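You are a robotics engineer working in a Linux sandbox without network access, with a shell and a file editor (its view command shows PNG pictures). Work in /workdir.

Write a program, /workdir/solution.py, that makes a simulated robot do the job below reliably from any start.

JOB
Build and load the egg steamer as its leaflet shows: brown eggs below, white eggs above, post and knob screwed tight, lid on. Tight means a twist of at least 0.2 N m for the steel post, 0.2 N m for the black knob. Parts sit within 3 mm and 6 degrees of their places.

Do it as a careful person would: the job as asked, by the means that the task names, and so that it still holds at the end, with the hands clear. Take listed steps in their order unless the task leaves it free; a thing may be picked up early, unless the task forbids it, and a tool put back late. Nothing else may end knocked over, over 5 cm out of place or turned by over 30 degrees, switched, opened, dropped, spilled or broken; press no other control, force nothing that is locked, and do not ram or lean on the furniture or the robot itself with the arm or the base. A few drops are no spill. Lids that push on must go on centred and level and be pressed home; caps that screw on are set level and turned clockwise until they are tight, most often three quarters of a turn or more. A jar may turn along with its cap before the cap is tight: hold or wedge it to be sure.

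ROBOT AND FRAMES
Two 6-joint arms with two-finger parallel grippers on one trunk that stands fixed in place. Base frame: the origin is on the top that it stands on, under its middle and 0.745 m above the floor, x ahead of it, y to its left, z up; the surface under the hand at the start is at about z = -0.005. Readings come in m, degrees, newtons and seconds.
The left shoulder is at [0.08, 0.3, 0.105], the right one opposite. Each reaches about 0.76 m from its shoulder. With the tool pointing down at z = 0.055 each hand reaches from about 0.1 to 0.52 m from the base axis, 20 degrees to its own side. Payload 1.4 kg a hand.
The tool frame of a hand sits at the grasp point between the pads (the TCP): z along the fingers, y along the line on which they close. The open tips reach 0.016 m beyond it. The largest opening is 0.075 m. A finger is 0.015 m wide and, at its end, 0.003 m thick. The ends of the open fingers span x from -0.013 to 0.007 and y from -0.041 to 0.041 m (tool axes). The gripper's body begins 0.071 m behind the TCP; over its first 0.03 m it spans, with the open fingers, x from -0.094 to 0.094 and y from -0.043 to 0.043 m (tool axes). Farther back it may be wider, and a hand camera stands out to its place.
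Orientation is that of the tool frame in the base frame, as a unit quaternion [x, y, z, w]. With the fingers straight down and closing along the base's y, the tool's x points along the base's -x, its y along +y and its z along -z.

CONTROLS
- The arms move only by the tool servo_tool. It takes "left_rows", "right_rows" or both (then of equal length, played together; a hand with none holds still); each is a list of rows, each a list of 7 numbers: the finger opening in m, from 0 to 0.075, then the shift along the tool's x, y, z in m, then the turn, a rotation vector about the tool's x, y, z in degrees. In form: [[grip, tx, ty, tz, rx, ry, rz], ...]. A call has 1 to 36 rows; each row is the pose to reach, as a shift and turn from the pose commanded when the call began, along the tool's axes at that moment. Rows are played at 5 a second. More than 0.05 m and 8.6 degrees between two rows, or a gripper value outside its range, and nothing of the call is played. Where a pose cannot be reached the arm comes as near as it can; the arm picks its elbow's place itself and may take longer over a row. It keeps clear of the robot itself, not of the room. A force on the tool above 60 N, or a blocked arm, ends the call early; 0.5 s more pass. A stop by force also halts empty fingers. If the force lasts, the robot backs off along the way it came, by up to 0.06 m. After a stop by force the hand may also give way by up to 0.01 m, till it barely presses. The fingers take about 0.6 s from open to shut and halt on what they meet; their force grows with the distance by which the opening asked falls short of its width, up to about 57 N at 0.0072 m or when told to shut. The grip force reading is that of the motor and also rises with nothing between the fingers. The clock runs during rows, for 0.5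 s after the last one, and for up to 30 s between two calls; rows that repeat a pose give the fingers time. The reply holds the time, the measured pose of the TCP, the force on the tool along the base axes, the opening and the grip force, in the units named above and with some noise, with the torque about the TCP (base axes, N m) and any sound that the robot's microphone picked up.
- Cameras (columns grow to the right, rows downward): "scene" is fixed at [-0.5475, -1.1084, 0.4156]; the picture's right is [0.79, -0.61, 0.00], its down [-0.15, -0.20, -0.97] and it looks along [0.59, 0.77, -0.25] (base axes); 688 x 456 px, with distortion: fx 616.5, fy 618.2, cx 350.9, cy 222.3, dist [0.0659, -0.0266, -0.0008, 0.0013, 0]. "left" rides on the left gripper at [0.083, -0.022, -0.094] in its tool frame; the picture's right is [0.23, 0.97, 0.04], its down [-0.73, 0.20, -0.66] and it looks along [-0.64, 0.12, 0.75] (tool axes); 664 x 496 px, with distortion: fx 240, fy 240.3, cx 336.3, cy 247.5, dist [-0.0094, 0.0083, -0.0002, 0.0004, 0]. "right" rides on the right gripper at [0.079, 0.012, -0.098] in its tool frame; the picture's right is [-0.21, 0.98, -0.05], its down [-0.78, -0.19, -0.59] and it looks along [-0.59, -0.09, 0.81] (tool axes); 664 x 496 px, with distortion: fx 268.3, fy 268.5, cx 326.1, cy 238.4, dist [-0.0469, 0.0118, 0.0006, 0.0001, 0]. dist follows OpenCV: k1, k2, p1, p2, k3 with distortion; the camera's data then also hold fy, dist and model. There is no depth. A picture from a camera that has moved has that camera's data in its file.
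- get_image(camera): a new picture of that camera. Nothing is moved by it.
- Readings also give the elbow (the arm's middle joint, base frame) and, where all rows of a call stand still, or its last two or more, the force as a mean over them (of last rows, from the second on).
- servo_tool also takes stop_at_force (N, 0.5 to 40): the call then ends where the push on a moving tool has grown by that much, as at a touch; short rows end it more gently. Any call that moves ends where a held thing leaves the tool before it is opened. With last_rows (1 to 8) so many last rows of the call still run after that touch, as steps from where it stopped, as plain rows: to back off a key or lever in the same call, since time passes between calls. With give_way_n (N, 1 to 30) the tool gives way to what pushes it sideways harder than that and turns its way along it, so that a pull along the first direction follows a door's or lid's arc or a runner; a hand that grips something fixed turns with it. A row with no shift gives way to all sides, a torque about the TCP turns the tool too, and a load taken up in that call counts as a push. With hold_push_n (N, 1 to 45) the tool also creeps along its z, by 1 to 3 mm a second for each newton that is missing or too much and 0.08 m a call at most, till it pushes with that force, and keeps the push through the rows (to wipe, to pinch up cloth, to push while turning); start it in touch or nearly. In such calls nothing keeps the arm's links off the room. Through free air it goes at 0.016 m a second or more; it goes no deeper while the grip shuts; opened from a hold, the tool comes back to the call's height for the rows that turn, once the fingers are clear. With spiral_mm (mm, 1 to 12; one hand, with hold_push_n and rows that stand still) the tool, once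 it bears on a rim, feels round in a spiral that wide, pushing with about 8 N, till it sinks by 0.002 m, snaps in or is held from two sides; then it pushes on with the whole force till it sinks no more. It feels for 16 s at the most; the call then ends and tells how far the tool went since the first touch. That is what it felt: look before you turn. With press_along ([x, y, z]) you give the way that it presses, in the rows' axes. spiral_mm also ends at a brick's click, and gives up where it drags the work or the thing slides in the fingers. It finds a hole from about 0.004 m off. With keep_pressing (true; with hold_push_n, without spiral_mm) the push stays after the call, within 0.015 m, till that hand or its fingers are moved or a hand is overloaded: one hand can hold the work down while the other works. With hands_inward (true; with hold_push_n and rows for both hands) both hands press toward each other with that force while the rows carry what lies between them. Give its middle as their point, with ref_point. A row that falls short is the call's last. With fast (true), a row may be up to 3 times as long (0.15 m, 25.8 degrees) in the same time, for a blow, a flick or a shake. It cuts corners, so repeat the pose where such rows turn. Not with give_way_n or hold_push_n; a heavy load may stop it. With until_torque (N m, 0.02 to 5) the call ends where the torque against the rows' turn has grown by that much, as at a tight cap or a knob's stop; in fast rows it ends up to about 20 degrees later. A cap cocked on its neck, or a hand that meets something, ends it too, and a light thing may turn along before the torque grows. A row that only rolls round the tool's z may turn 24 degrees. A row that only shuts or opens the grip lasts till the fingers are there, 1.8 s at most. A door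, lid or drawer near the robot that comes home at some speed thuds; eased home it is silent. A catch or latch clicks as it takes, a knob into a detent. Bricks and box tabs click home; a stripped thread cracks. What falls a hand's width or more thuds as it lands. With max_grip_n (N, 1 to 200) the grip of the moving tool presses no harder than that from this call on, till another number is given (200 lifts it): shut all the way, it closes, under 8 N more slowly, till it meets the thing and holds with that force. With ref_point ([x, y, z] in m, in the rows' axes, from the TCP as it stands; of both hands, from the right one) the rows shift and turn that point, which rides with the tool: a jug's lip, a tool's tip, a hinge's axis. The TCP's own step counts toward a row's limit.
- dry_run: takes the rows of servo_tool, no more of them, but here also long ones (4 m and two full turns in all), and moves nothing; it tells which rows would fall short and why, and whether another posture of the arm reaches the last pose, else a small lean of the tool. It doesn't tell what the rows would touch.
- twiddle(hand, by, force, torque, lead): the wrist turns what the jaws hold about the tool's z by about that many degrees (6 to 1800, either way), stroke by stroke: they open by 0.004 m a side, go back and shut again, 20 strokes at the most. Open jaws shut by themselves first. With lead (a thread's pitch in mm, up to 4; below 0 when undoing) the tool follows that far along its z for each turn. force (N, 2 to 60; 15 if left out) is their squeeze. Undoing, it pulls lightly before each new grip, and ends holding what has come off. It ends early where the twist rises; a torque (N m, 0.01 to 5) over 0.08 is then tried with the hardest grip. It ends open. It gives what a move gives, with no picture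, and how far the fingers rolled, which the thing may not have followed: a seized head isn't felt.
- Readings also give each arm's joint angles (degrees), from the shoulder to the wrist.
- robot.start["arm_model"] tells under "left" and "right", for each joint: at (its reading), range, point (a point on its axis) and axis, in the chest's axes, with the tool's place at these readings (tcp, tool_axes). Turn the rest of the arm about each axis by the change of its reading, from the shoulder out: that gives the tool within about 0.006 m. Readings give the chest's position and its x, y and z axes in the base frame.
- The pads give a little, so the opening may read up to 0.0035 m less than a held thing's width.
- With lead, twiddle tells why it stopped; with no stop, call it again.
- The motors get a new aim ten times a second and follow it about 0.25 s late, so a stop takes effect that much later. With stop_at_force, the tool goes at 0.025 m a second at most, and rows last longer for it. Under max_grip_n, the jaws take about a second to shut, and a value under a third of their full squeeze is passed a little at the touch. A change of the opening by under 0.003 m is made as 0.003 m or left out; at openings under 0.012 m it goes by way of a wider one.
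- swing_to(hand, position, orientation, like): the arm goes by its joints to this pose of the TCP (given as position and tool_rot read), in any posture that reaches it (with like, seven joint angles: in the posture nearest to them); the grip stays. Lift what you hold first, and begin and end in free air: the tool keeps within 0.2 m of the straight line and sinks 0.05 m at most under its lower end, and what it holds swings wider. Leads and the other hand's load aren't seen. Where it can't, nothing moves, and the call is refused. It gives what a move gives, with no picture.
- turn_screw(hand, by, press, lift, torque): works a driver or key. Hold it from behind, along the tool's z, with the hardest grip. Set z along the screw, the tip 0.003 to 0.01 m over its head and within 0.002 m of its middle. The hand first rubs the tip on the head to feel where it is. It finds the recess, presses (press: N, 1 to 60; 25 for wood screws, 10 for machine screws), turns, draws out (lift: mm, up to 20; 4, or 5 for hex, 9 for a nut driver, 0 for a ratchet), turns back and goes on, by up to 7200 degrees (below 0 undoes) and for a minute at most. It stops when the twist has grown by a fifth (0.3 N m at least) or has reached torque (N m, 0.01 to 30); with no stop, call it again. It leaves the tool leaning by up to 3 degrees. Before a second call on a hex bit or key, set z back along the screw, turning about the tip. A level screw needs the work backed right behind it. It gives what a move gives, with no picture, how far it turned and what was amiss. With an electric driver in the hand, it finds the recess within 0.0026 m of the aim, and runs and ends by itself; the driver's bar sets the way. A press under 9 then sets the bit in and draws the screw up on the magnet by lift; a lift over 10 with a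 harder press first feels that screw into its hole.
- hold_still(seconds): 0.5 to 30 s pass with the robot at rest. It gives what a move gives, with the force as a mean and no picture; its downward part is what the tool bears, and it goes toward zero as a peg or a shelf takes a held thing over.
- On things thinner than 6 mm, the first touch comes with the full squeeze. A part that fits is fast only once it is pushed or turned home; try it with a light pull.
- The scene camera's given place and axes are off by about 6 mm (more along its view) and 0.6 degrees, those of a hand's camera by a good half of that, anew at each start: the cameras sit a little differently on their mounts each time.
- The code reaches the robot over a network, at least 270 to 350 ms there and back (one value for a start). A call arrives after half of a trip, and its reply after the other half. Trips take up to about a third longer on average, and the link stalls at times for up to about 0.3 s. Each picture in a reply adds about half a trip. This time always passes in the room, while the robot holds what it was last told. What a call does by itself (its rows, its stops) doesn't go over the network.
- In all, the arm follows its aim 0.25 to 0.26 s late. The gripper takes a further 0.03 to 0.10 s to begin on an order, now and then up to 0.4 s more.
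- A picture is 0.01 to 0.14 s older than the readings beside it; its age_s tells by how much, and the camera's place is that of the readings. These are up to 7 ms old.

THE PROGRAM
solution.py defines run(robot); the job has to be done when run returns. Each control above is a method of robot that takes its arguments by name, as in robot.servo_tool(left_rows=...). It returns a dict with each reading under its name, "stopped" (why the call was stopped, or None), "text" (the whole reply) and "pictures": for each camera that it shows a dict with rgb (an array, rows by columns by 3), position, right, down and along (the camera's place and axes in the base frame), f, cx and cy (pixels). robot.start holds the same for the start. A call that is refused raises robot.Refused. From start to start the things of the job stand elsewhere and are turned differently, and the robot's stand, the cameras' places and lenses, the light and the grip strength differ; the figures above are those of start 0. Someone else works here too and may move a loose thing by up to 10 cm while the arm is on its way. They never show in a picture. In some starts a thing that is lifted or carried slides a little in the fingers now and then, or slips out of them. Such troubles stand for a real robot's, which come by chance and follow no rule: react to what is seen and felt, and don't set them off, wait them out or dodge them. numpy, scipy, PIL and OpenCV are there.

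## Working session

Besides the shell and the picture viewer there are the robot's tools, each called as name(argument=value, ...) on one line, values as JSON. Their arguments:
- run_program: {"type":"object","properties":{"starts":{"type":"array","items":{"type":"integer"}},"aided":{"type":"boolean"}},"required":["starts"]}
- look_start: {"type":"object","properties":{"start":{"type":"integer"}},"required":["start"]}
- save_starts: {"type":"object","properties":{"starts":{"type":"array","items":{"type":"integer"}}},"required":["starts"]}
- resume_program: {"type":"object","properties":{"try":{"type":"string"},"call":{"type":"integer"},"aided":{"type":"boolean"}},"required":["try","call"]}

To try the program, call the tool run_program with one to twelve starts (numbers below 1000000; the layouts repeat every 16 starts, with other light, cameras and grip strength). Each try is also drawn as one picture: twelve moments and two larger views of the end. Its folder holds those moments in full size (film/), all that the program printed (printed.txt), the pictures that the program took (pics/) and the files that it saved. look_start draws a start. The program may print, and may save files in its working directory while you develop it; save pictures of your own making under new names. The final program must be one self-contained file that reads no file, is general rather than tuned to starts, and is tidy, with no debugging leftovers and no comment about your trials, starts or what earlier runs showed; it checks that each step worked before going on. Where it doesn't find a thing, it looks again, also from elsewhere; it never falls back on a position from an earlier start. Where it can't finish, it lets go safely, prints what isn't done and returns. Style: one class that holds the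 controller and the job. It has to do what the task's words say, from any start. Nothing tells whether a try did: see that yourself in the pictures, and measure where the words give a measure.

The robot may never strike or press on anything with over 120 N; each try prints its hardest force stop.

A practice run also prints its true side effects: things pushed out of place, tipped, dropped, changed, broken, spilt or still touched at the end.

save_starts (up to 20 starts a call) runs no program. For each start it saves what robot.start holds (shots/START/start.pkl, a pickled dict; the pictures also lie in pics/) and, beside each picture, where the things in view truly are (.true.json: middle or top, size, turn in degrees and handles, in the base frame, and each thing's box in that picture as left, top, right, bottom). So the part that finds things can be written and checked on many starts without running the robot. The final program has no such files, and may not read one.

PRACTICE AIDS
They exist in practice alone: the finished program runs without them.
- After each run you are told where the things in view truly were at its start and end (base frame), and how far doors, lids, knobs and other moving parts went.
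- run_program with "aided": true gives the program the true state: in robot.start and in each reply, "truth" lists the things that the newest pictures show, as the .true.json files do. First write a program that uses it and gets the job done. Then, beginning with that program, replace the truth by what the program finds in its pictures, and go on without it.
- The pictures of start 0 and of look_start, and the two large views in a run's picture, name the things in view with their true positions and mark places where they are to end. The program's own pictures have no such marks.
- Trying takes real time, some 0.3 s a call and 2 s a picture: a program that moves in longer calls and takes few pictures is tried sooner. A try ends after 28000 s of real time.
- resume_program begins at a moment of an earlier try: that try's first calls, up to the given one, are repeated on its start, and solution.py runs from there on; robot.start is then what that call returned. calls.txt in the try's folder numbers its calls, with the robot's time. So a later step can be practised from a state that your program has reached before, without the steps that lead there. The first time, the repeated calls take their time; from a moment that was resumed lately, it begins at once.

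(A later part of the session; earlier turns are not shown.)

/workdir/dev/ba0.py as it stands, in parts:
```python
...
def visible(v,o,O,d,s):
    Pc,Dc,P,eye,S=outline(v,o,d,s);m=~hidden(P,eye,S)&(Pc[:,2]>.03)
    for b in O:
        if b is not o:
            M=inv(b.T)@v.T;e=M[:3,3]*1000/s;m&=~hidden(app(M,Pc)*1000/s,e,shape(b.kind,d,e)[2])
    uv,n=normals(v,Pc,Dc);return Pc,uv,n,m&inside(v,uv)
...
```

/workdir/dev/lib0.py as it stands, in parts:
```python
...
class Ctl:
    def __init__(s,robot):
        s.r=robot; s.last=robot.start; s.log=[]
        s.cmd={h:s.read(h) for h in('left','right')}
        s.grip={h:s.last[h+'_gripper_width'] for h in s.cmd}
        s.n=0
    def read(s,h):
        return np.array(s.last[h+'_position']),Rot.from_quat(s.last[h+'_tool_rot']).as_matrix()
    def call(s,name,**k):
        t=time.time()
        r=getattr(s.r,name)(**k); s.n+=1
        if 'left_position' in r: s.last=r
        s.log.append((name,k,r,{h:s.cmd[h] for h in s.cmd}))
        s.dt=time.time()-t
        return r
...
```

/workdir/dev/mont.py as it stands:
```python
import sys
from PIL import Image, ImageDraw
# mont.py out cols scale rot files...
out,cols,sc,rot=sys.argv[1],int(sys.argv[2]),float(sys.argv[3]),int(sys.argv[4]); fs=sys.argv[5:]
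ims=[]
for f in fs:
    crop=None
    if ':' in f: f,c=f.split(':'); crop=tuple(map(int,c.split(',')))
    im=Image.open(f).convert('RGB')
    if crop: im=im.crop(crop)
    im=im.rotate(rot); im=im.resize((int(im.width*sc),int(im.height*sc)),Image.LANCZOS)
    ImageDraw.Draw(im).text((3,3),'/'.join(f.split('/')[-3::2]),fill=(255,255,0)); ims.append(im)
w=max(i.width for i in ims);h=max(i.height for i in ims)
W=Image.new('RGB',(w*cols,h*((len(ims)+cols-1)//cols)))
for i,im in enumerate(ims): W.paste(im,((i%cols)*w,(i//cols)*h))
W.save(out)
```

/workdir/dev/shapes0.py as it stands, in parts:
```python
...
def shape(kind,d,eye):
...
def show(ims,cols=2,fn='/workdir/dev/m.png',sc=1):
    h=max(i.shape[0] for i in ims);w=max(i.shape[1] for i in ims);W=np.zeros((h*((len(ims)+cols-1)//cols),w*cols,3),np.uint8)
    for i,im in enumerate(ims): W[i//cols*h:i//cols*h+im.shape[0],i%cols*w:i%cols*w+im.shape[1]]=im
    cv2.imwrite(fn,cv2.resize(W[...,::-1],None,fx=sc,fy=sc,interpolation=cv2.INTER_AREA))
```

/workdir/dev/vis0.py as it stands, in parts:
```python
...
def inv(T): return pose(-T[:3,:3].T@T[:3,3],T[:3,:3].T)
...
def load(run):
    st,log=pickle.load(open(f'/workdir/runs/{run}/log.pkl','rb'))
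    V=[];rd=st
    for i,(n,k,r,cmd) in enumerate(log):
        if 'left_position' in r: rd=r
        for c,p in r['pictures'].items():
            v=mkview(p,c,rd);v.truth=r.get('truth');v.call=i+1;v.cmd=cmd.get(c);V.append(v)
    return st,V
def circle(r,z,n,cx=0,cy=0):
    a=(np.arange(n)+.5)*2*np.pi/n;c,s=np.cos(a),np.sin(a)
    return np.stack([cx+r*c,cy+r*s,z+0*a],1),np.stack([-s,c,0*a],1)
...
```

```bash
mkdir -p /workdir/src && cd /workdir/src && cat > a_geo.py <<'E'
"""Builds and loads the egg steamer. Lengths are in mm and angles in radians unless named otherwise."""
import itertools
from types import SimpleNamespace

import cv2
import numpy as np
from scipy.spatial.transform import Rotation

DEG = np.pi / 180
X, Y, Z = np.eye(3)
SIDE = {'left': 1, 'right': -1}
OTHER = {'left': 'right', 'right': 'left'}


# ---------------------------------------------------------------- poses and arm geometry

def unit(v):
    return v / (np.linalg.norm(v, axis=-1, keepdims=True) + 1e-12)


def turn(vector):
    return cv2.Rodrigues(np.asarray(vector, float))[0]


def pose(place=(0, 0, 0), axes=np.eye(3)):
    T = np.eye(4)
    T[:3, :3], T[:3, 3] = axes, place
    return T


def spin(vector):
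    return pose(axes=turn(vector))


def inverse(T):
    return pose(-T[:3, :3].T @ T[:3, 3], T[:3, :3].T)


def twist(v):
    return pose(v[:3], turn(v[3:6]))


def untwist(T):
    return np.r_[T[:3, 3], Rotation.from_matrix(T[:3, :3]).as_rotvec()]


def carry(T, points):
    return points @ T[:3, :3].T + T[:3, 3]


def bearing(v):
    return np.arctan2(v[1], v[0])


def wrap(angle, period=2 * np.pi):
    return (angle + period / 2) % period - period / 2


def tilt(T):
    return np.arccos(np.clip(T[2, 2], -1, 1))


def apart(A, B):
    """Level distance between two poses."""
    return np.hypot(*(A[:2, 3] - B[:2, 3]))


SHOULDER = {hand: np.array([60., 300 * side, 105]) for hand, side in SIDE.items()}
SHOULDER_LINK, UPPER_ARM, FOREARM, WRIST_LINK, ELBOW_BEND = 20, 264, 252.2, 74, 13.77 * DEG
WRIST_TO_TOOL = np.array([44, 0, 166.3])
JOINT_LOW = np.array([-148, -88, 20, -88, -88, -118]) * DEG
JOINT_HIGH = np.array([148, 118, 175, 88, 88, 118]) * DEG
FINGERS_DOWN = pose(axes=np.diag([-1., 1, -1]))


def arm_points(hand, q):
    """Shoulder, elbow and the two wrist joints."""
    slopes = np.array([np.pi / 2, q[1], q[1] + q[2] - ELBOW_BEND, q[1] + q[2] + q[3]])
    lengths = np.array([SHOULDER_LINK, UPPER_ARM, FOREARM, WRIST_LINK])
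    out, up = np.cumsum(lengths * np.sin(slopes)), np.cumsum(lengths * np.cos(slopes))
    return SHOULDER[hand] + np.array([out * np.cos(q[0]), out * np.sin(q[0]), up]).T


def tool_at(hand, q):
    axes = turn(Z * q[0]) @ turn(Y * (q[1] + q[2] + q[3])) @ turn(X * q[4]) @ turn(Z * q[5])
    return pose(arm_points(hand, q)[3] + axes @ WRIST_TO_TOOL, axes)


def joints_for(hand, T):
    """Elbow-up joint angles for a tool pose; beyond the reach the elbow comes out straight."""
    wrist = T[:3, 3] - T[:3, :3] @ WRIST_TO_TOOL - SHOULDER[hand]
    M = turn(-Z * bearing(wrist)) @ T[:3, :3]
    slope = np.arctan2(M[0, 2], M[2, 2]) % (2 * np.pi)
    out = np.hypot(wrist[0], wrist[1]) - SHOULDER_LINK - WRIST_LINK * np.sin(slope)
    up = wrist[2] - WRIST_LINK * np.cos(slope)
    bend = np.arccos(max(-1, min(1, (out ** 2 + up ** 2 - UPPER_ARM ** 2 - FOREARM ** 2) / (2 * UPPER_ARM * FOREARM))))
    lift = np.arctan2(out, up) - np.arctan2(FOREARM * np.sin(bend), UPPER_ARM + FOREARM * np.cos(bend))
    return np.array([bearing(wrist), lift, bend + ELBOW_BEND, slope - lift - bend - ELBOW_BEND,
                     -np.arcsin(max(-1, min(1, M[1, 2]))), np.arctan2(M[1, 0], M[1, 1])])


def leeway(q):
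    """Degrees left to the nearest joint limit."""
    return min((q - JOINT_LOW).min(), (JOINT_HIGH - q).min()) / DEG
E
cat > c_vision.py <<'E'


# ---------------------------------------------------------------- pictures

def make_view(camera, picture):
    """A picture with its lens data and colour gradients."""
    colour = cv2.GaussianBlur(np.asarray(picture['rgb'], np.float32), (0, 0), 0.8)
    even = 100 * np.log(colour + 25)
    U, _, V = np.linalg.svd(np.array([picture['right'], picture['down'], picture['along']], float).T)
    view = SimpleNamespace(
        camera=camera, picture=picture, colour=colour, given=pose(picture['position'], U @ V),
        focus=np.array([picture['f'], picture.get('fy', picture['f'])]),
        centre=np.array([picture['cx'], picture['cy']]), lens=np.array(picture.get('dist', np.zeros(5)), float),
        gx=cv2.Scharr(even, -1, 1, 0) / 32, gy=cv2.Scharr(even, -1, 0, 1) / 32,
        free=np.ones(colour.shape[:2], bool))
    view.grain = max(1.5, 2.5 * float(np.median(np.sqrt((view.gx ** 2 + view.gy ** 2).sum(2)))))
    return view


def project(view, points):
    depth = np.maximum(points[..., 2], 1)
    x, y = np.clip(points[..., 0] / depth, -9, 9), np.clip(points[..., 1] / depth, -9, 9)
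    k1, k2, p1, p2, k3 = view.lens
    r = np.minimum(x * x + y * y, 3.2)
    gain = 1 + r * (k1 + r * (k2 + r * k3))
    return np.stack([x * gain + 2 * p1 * x * y + p2 * (r + 2 * x * x),
                     y * gain + p1 * (r + 2 * y * y) + 2 * p2 * x * y], -1) * view.focus + view.centre


def in_picture(view, pixels):
    rows, columns = view.free.shape
    u, v = pixels[..., 0], pixels[..., 1]
    inside = (u > 2) & (u < columns - 3) & (v > 2) & (v < rows - 3)
    inside[inside] = view.free[v[inside].round().astype(int), u[inside].round().astype(int)]
    return inside


def sample(image, pixels, mode=cv2.INTER_LINEAR):
    return cv2.remap(image, pixels.astype(np.float32), None, mode, borderMode=cv2.BORDER_REPLICATE)


def find_edges(view, pixels, normals, reach, shade):
    """Signed distance along each normal to the best edge of that direction, and whether there is one.

    Where shade is not zero, the picture has to get brighter (+1) or darker (-1) along the normal."""
    steps = np.arange(-reach - 0.5, reach + 0.6, 0.5)
    spots = pixels[:, None] + steps[:, None] * normals[:, None]
    gx, gy = sample(view.gx, spots, cv2.INTER_CUBIC), sample(view.gy, spots, cv2.INTER_CUBIC)
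    nx, ny = normals[:, None, :1], normals[:, None, 1:]
    slope = gx * nx + gy * ny
    across, along = np.linalg.norm(slope, axis=2), np.linalg.norm(gx * ny - gy * nx, axis=2)
    middle = across[:, 1:-1]
    peaks = (middle > across[:, :-2]) & (middle >= across[:, 2:]) & (middle > view.grain)
    peaks &= (middle > 2 * along[:, 1:-1]) & (slope[:, 1:-1].sum(2) * np.reshape(shade, (-1, 1)) >= 0)
    merit = peaks * np.sqrt(middle) * np.exp(-0.5 * (steps[1:-1] / (0.6 * reach)) ** 2)
    i, j = np.arange(len(pixels)), merit.argmax(1)
    before, top, after = across[i, j], across[i, j + 1], across[i, j + 2]
    return steps[j + 1] + 0.25 * (before - after) / np.minimum(before - 2 * top + after, -1e-6), merit[i, j] > 0


def edge_gaps(view, M, scale, lines, reach):
    """Compares an outline (rows of point, tangent, shade) at pose M in the camera's frame with the picture.

    Gives the gaps in pixels, which points found an edge, and the gaps' slopes by shift, turn and scale."""
    points = carry(M, lines[:, :3] * scale)
    pixels = project(view, points)
    along = unit(project(view, points + 0.1 * lines[:, 3:6] @ M[:3, :3].T) - pixels)
    normals = along[:, ::-1] * [1, -1]
    gaps, found = find_edges(view, pixels, normals, reach, lines[:, 6])
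    push = np.stack([((project(view, points + 0.1 * axis) - pixels) * normals).sum(1) * 10 for axis in M[:3, :3].T], 1)
    return gaps * found, found, np.c_[push, np.cross(lines[:, :3] * scale, push), (push * lines[:, :3]).sum(1)]


def fit_outline(view, M, scale, visible, prior, reaches):
    """Pulls an outline onto the picture's edges, within a prior covariance of shift, turn and scale."""
    stiffness, change = np.linalg.inv(prior), np.zeros(7)
    for reach in reaches:
        N, size = M @ twist(change), scale + change[6]
        lines = visible(N, size)
        if len(lines) < 8:
            return None
        gaps, found, slopes = edge_gaps(view, N, size, lines, reach)
        step = np.zeros(7)
        for _ in range(4):
            weights = found / (1 + ((gaps - slopes @ step) / (0.4 * reach)) ** 2) ** 2 / (0.4 * reach) ** 2
            information = slopes.T * weights @ slopes
            step = np.linalg.solve(information + stiffness, slopes.T * weights @ gaps - stiffness @ change)
        change = np.r_[untwist(twist(change) @ twist(step)), change[6] + step[6]]
    hits = found & (np.abs(gaps - slopes @ step) < 0.9)
    return SimpleNamespace(pose=M @ twist(change), scale=scale + change[6], information=information,
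                           pull=slopes.T * weights @ (gaps - slopes @ step), support=hits.mean(), count=len(lines),
                           strain=float(change @ stiffness @ change), lines=lines, hits=hits)
E
cd ../dev && cat > fing.py <<'E'
import pickle,glob,sys
exec(open('/workdir/src/a_geo.py').read());exec(open('/workdir/src/c_vision.py').read())
np.set_printoptions(precision=2,suppress=True,linewidth=200)
from shapes0 import show
# root,knee (P), root,knee (Q), kinkP, kinkQ, tip outer, tip inner, heel, back
F=np.array([(2,22.5,-63),(2.3,22.3,-48.5),(2,23,-61.5),(2.6,23.5,-53.5),(4,5.8,-14),(4,6,-14),(2.6,1.9,14),(2.4,0,14.2),(-11.7,.5,16),(-60,3,-40)],float)
def fingers(F,h,w):
    L=[]
    for sg,ch in((SIDE[h],[0,1,4,6,7,8,9]),(-SIDE[h],[2,3,5,6,7,8,9])):
        C=(F[ch]+[0,w/2,0])*[1,sg,1]
        for a,b,n in zip(C,C[1:],(4,14,10,2,4,8) if w>60 else (4,14,10,2)):
            t=((np.arange(n)+1)/(n+1))[:,None]
            L.append(np.c_[a+(b-a)*t,np.tile(unit(b-a),(n,1)),np.full(n,sg*SG)])
    return np.vstack(L)
SG=int(sys.argv[1])
def tool(rd,h): return pose(np.array(rd[h+'_position'])*1000,Rotation.from_quat(rd[h+'_tool_rot']).as_matrix())
G=[]
for f in sorted(glob.glob('/workdir/runs/00[79]_*/log.pkl')):
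    st,log=pickle.load(open(f,'rb'));rd=st;A={}
    for n,k,r,cmd in log:
        if 'left_position' in r: rd=r
        for c,p in r['pictures'].items():
            if c!='scene': A.setdefault((c,round(rd[c+'_gripper_width']*1000)),[]).append((p,tool(rd,c)))
    for h in SIDE:
        g=SimpleNamespace(h=h,V=[],f=f)
        for w in(75,0):
            p,T=A[h,w][0];v=make_view(h,dict(p,rgb=np.mean([a['rgb'] for a,_ in A[h,w]],0)));v.w=w;g.V.append(v);g.M0=inverse(v.given)@T;v.picture=None
        G.append(g)
prior=np.diag(np.r_[3,3,3,[.4*DEG]*3,1e-4]**2)
def Ad(M): # twist in camera frame -> twist in tool frame
    return np.array([untwist(inverse(M)@twist(e*1e-5)@M)/1e-5 for e in np.eye(6)]).T
for g in G:
    A=np.eye(7);A[:6,:6]=Ad(g.M0);g.S=A@prior@A.T
    v=g.V[0];L=fingers(F,g.h,75)
    r=fit_outline(v,g.M0,1,lambda N,s:L[in_picture(v,project(v,carry(N,L[:,:3])))],g.S,(24,16,12,8,5,3,3));g.M=r.pose
    print(round(r.support,2),end=' ')
F0=F.copy()
for it,reach in enumerate((4,4,3,3,2,2,2,1.5,1.5,1.5)):
    n=F.size;N=n+6*len(G);H=np.zeros((N,N));b=np.zeros(N);H[:n,:n]=np.eye(n)/9;b[:n]=(F0-F).ravel()/9;res=[]
    for i,g in enumerate(G):
        ix=np.r_[0:n,n+6*i:n+6*i+6];K=np.linalg.inv(g.S[:6,:6]);H[np.ix_(ix[n:],ix[n:])]+=K;b[ix[n:]]-=K@untwist(inverse(g.M0)@g.M)
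        for v in g.V:
            L=fingers(F,g.h,v.w);ga,fo,sl=edge_gaps(v,g.M,1,L,reach);fo&=in_picture(v,project(v,carry(g.M,L[:,:3])))
            J=np.c_[np.array([((fingers(F+e.reshape(F.shape),g.h,v.w)-L)[:,:3]*sl[:,:3]).sum(1) for e in np.eye(n)]).T,sl[:,:6]]
            w=fo/(1+(ga/(.4*reach))**2)**2/.25;H[np.ix_(ix,ix)]+=J.T*w@J;b[ix]+=J.T*w@ga;res+=list(ga[fo])
    d=np.linalg.solve(H,b);F=F+d[:n].reshape(F.shape)
    for i,g in enumerate(G): g.M=g.M@twist(d[n+6*i:n+6*i+6])
    print(it,len(res),np.median(np.abs(res))*1.48)
print(F)
E=np.array([untwist(g.M0@inverse(g.M))*np.r_[1,1,1,[1/DEG]*3] for g in G]);print(E[:12],E.mean(0),E.std(0))
ims=[]
for g in G[:2]:
  for v in g.V:
    im=cv2.resize((255*np.clip(v.colour/140,0,1)**.6).astype(np.uint8),None,fx=2,fy=2)
    for p in project(v,carry(g.M,fingers(F,g.h,v.w)[:,:3])): cv2.circle(im,tuple((((p+.5)*2-.5)*16).astype(int)),20,(0,255,0),-1,cv2.LINE_AA,4)
    ims.append(im[::-1,::-1][:640,200:1120])
show(ims)
E
export OMP_NUM_THREADS=1 OPENBLAS_NUM_THREADS=1; time python3 fing.py 1
```

```text
Traceback (most recent call last):
  File "/workdir/dev/fing.py", line 35, in <module>
    r=fit_outline(v,g.M0,1,lambda N,s:L[in_picture(v,project(v,carry(N,L[:,:3])))],g.S,(24,16,12,8,5,3,3));g.M=r.pose
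                                                                                                               ^^^^^^
AttributeError: 'NoneType' object has no attribute 'pose'

real	0m2.317s
user	0m1.462s
sys	0m0.748s
```

```bash
cd /workdir/dev && sed -i "s/given=pose(picture\['position'\], U @ V),/given=pose(np.multiply(picture['position'], 1000), U @ V),/" ../src/c_vision.py; export OMP_NUM_THREADS=1 OPENBLAS_NUM_THREADS=1; python3 fing.py -1 | head -1;  time python3 fing.py 1
```

```text
0.87 0.92 0.87 0.81 0.85 0.81 0.83 0.86 0.82 0.89 0.85 0.86 0.9 0.88 0.81 0.89 0.82 0.81 0.77 0.8 0.82 0.81 0.83 0.77 0.8 0.79 0.81 0.8 0.82 0.8 0.87 0.83 0 4521 0.43586098183072003
0.05 0.05 0.05 0.06 0.12 0.07 0.05 0.04 0.06 0.06 0.13 0.02 0.07 0.06 0.07 0.04 0.11 0.1 0.01 0.1 0.12 0.06 0.06 0.1 0.13 0.08 0.02 0.06 0.07 0.08 0.04 0.08 0 505 1.998580346801925
1 584 1.105411017963806
2 527 0.704536558707042
3 539 0.593182855262339
4 483 0.4505592202541276
5 464 0.3859640981679878
6 460 0.3556658093676872
7 436 0.30632803020741717
8 424 0.31818842449137236
9 429 0.33338876550962254
[[  0.36  24.86 -62.74]
 [  0.95  24.12 -48.03]
 [  1.69  22.77 -61.52]
 [  2.33  21.6  -54.51]
 [  4.82   3.98 -11.13]
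 [  4.17   3.38 -12.06]
 [  6.5    1.55   8.34]
 [  2.3   -1.21  13.9 ]
 [-12.85  -0.35  14.42]
 [-59.84   2.38 -40.18]]
[[-2.57  0.01  1.87  0.04 -0.07  0.11]
 [ 0.63 -0.39 -0.21  0.04  0.05  0.03]
 [-1.91  1.2   0.62  0.   -0.1   0.07]
 [ 4.95 -2.13  1.31  0.11  0.01 -0.18]
 [-1.01 -0.92 -0.75  0.04 -0.08 -0.06]
 [-4.31  6.9   0.1  -0.24 -0.09  0.1 ]
 [-2.9  -0.93 -0.68  0.05 -0.14 -0.03]
 [ 1.79 -2.02 -1.26  0.05  0.05 -0.04]
 [ 3.32  0.71  0.25  0.04  0.02 -0.17]
 [ 2.72 -1.74 -1.75 -0.    0.08 -0.14]
 [-0.35 -1.77  3.89 -0.    0.21 -0.23]
 [ 1.15 -0.49 -0.5  -0.01  0.02 -0.03]] [ 0.06 -0.22 -0.06  0.01  0.03 -0.  ] [2.54 2.06 1.64 0.08 0.13 0.11]
real	0m6.823s
user	0m6.527s
sys	0m0.267s
```

```bash
cd /workdir/dev && export OMP_NUM_THREADS=1 OPENBLAS_NUM_THREADS=1; python3 fing.py -1
```

```text
0.87 0.92 0.87 0.81 0.85 0.81 0.83 0.86 0.82 0.89 0.85 0.86 0.9 0.88 0.81 0.89 0.82 0.81 0.77 0.8 0.82 0.81 0.83 0.77 0.8 0.79 0.81 0.8 0.82 0.8 0.87 0.83 0 4521 0.43586098183072003
1 4589 0.13840674871606762
2 4581 0.1294367900742018
3 4582 0.13051946375846352
4 4579 0.12985679168772338
5 4581 0.12674649492824372
6 4580 0.12616835303620946
7 4581 0.1259591322642072
8 4581 0.12452520953243819
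9 4582 0.12402729809106838
[[  4.2   23.18 -63.26]
 [  6.2   21.54 -51.05]
 [  5.94  23.46 -61.76]
 [  6.37  23.32 -55.39]
 [  6.39   5.98 -14.5 ]
 [  6.18   6.26 -14.58]
 [  5.86   1.55  12.32]
 [  5.36  -0.61  12.93]
 [ -6.23  -1.28  10.78]
 [-55.22   1.63 -44.32]]
[[ 1.97  0.29  8.18 -0.08 -0.16  0.18]
 [ 1.11  3.13  2.86 -0.08  0.01  0.29]
 [-1.75 -0.51  1.13  0.12 -0.16  0.26]
 [ 2.74  1.99 -2.64  0.05 -0.11  0.04]
 [ 1.94 -1.82  3.99 -0.1  -0.38  0.36]
 [ 2.19  1.    3.34 -0.11  0.35 -0.16]
 [-0.44  1.39  1.87  0.56 -0.32  0.06]
 [-1.02 -0.51 -4.48  0.03 -0.18 -0.2 ]
 [-0.21 -2.39 -0.89 -0.01 -0.09 -0.14]
 [ 0.23 -0.71 -5.65 -0.15 -0.36 -0.18]
 [ 1.   -1.32  6.55 -0.23  0.2  -0.51]
 [-0.09  0.88  1.85 -0.01  0.08  0.06]] [-0.47  0.46  1.16 -0.   -0.01  0.05] [2.07 2.06 4.63 0.2  0.25 0.23]
```

View /workdir/dev/m.png

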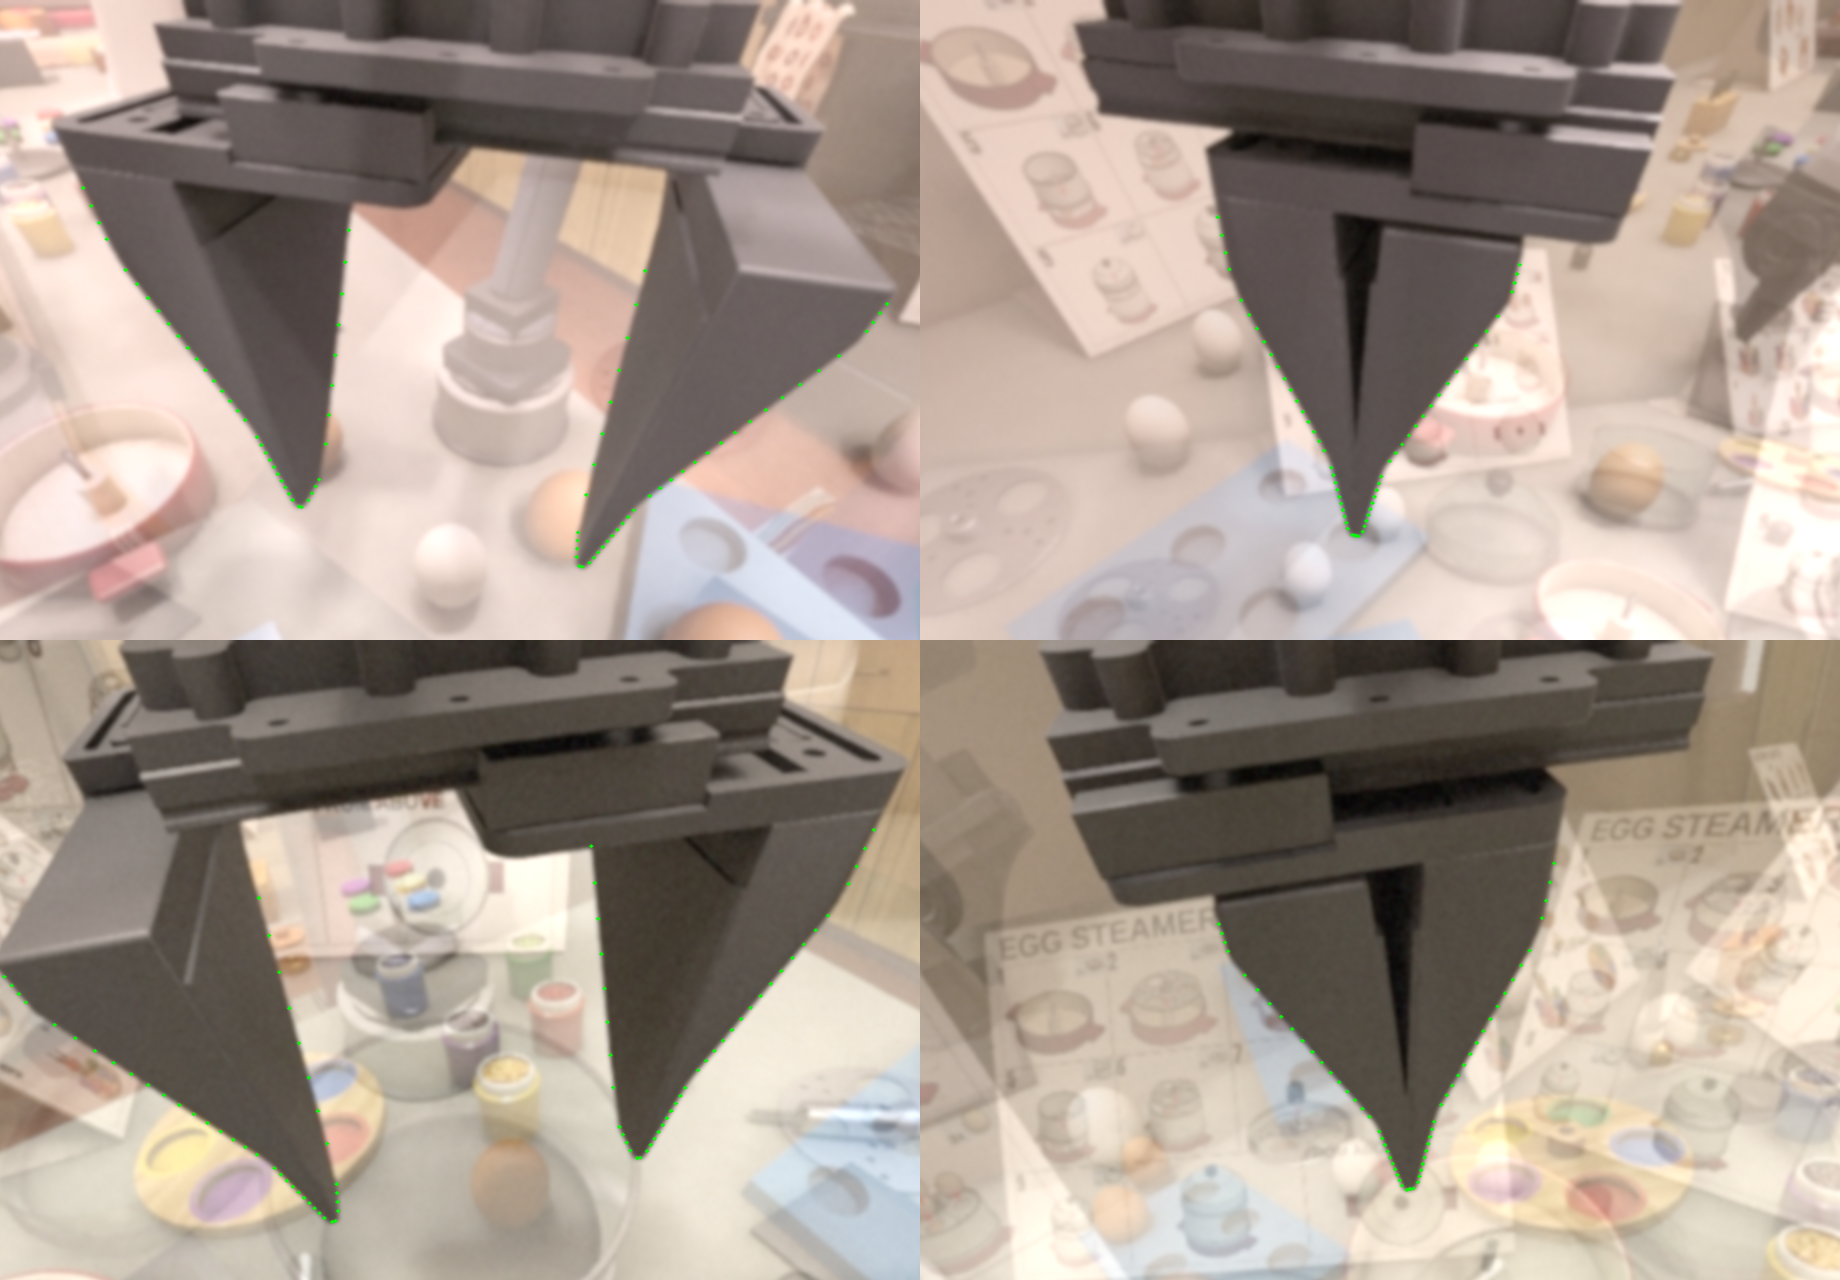

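```bash
cd /workdir/dev && python3 - <<'E'
s=open('../src/c_vision.py').read()
s=s.replace("    even = 100 * np.log(colour + 25)\n","    gain = 100 / 32 / (cv2.GaussianBlur(colour.mean(2), (0, 0), 8) + 25)[..., None]\n")
s=s.replace("gx=cv2.Scharr(even, -1, 1, 0) / 32, gy=cv2.Scharr(even, -1, 0, 1) / 32,","gx=cv2.Scharr(colour, -1, 1, 0) * gain, gy=cv2.Scharr(colour, -1, 0, 1) * gain,")
open('../src/c_vision.py','w').write(s)
s=open('fing.py').read()
s=s.replace("np.r_[3,3,3,[.4*DEG]*3","np.r_[2.1,2.1,4.6,[.3*DEG]*3").replace("(2,22.5,-63),(2.3,22.3,-48.5),(2,23,-61.5),(2.6,23.5,-53.5),(4,5.8,-14),(4,6,-14),(2.6,1.9,14),(2.4,0,14.2),(-11.7,.5,16)","(5,23,-63),(5.3,22.3,-50),(5,23,-61.5),(5.6,23.5,-54.5),(5.5,6,-14),(5.5,6,-14),(5.5,1.9,14),(5.4,0,14.2),(-10,0,14)")
open('fing.py','w').write(s)
E
export OMP_NUM_THREADS=1 OPENBLAS_NUM_THREADS=1; python3 fing.py -1 | tail -24
```

```text
8 4582 0.10904252968527725
9 4582 0.1084121252861944
[[  4.47  23.2  -62.88]
 [  6.45  21.63 -50.75]
 [  6.14  23.55 -61.56]
 [  6.52  23.43 -55.  ]
 [  6.67   6.06 -14.1 ]
 [  6.41   6.38 -14.17]
 [  6.15   1.65  12.86]
 [  5.68  -0.74  13.34]
 [ -6.34  -1.34  11.23]
 [-55.57   1.65 -44.01]]
[[ 2.05 -0.05  8.23 -0.1  -0.17  0.2 ]
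 [ 1.08  2.74  3.03 -0.11  0.    0.29]
 [-1.71 -0.92  1.22  0.11 -0.15  0.27]
 [ 2.67  1.62 -2.54  0.03 -0.1   0.02]
 [ 1.93 -2.15  4.11 -0.07 -0.36  0.36]
 [ 2.13  0.62  3.45 -0.1   0.36 -0.18]
 [-0.46  1.07  1.9   0.55 -0.31  0.08]
 [-1.07 -0.91 -4.4  -0.01 -0.19 -0.21]
 [-0.21 -2.7  -0.83  0.   -0.08 -0.12]
 [ 0.15 -1.08 -5.56 -0.17 -0.34 -0.2 ]
 [ 1.05 -1.64  6.64 -0.18  0.22 -0.49]
 [-0.05  0.5   1.94  0.    0.06  0.06]] [-0.48  0.09  1.26  0.   -0.01  0.06] [2.07 2.07 4.64 0.18 0.25 0.22]
```

```bash
cd /workdir && python3 dev/mont.py dev/m.png 6 0.48 180 $(ls runs/005_start15/pics/*right.png)
```

```text
(no output)
```

View /workdir/dev/m.png

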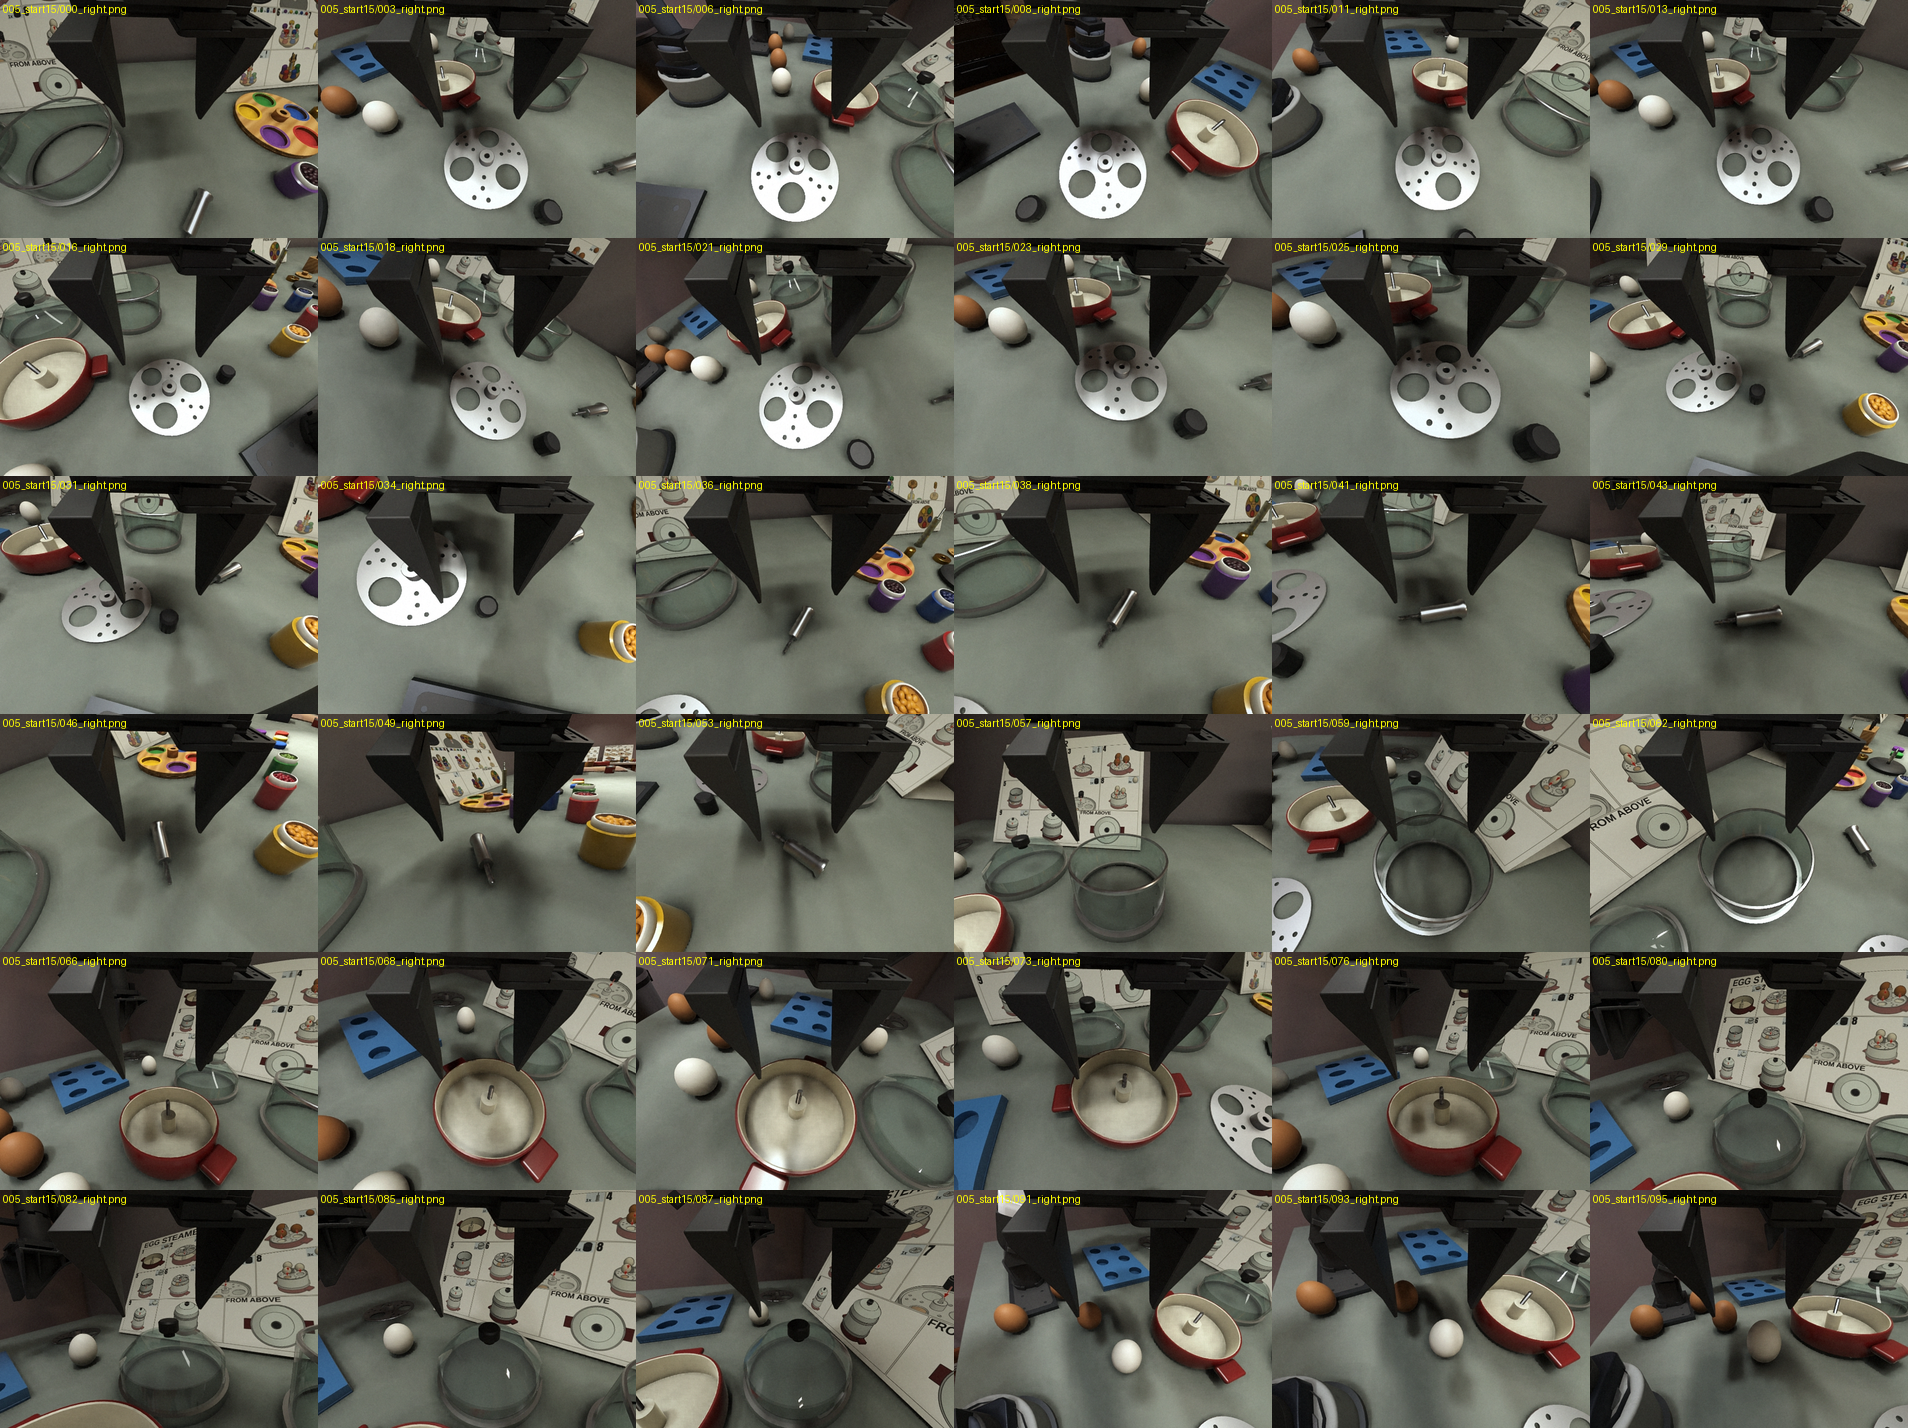

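```bash
cd /workdir/dev && cat > t1.py <<'E'
import cv2,numpy as np
from shapes0 import show
ims=[]
for n,cx,cy,r in((41,350,285,75),(43,335,295,80),(38,345,285,75),(53,345,290,75),(57,335,360,140),(59,345,335,150),(62,325,325,150),(80,350,380,120),(82,360,375,140),(85,345,385,140),(76,370,380,170),(73,340,310,170)):
    a=cv2.imread(f'../runs/005_start15/pics/{n:03d}_right.png')[::-1,::-1,::-1]
    a=cv2.getRectSubPix(np.ascontiguousarray(a),(2*r,2*r),(cx,cy))
    ims.append(cv2.resize((255*(a/255)**.7).astype(np.uint8),(480,480),interpolation=cv2.INTER_CUBIC))
show(ims,4)
E
python3 t1.py
```

```text
(no output)
```

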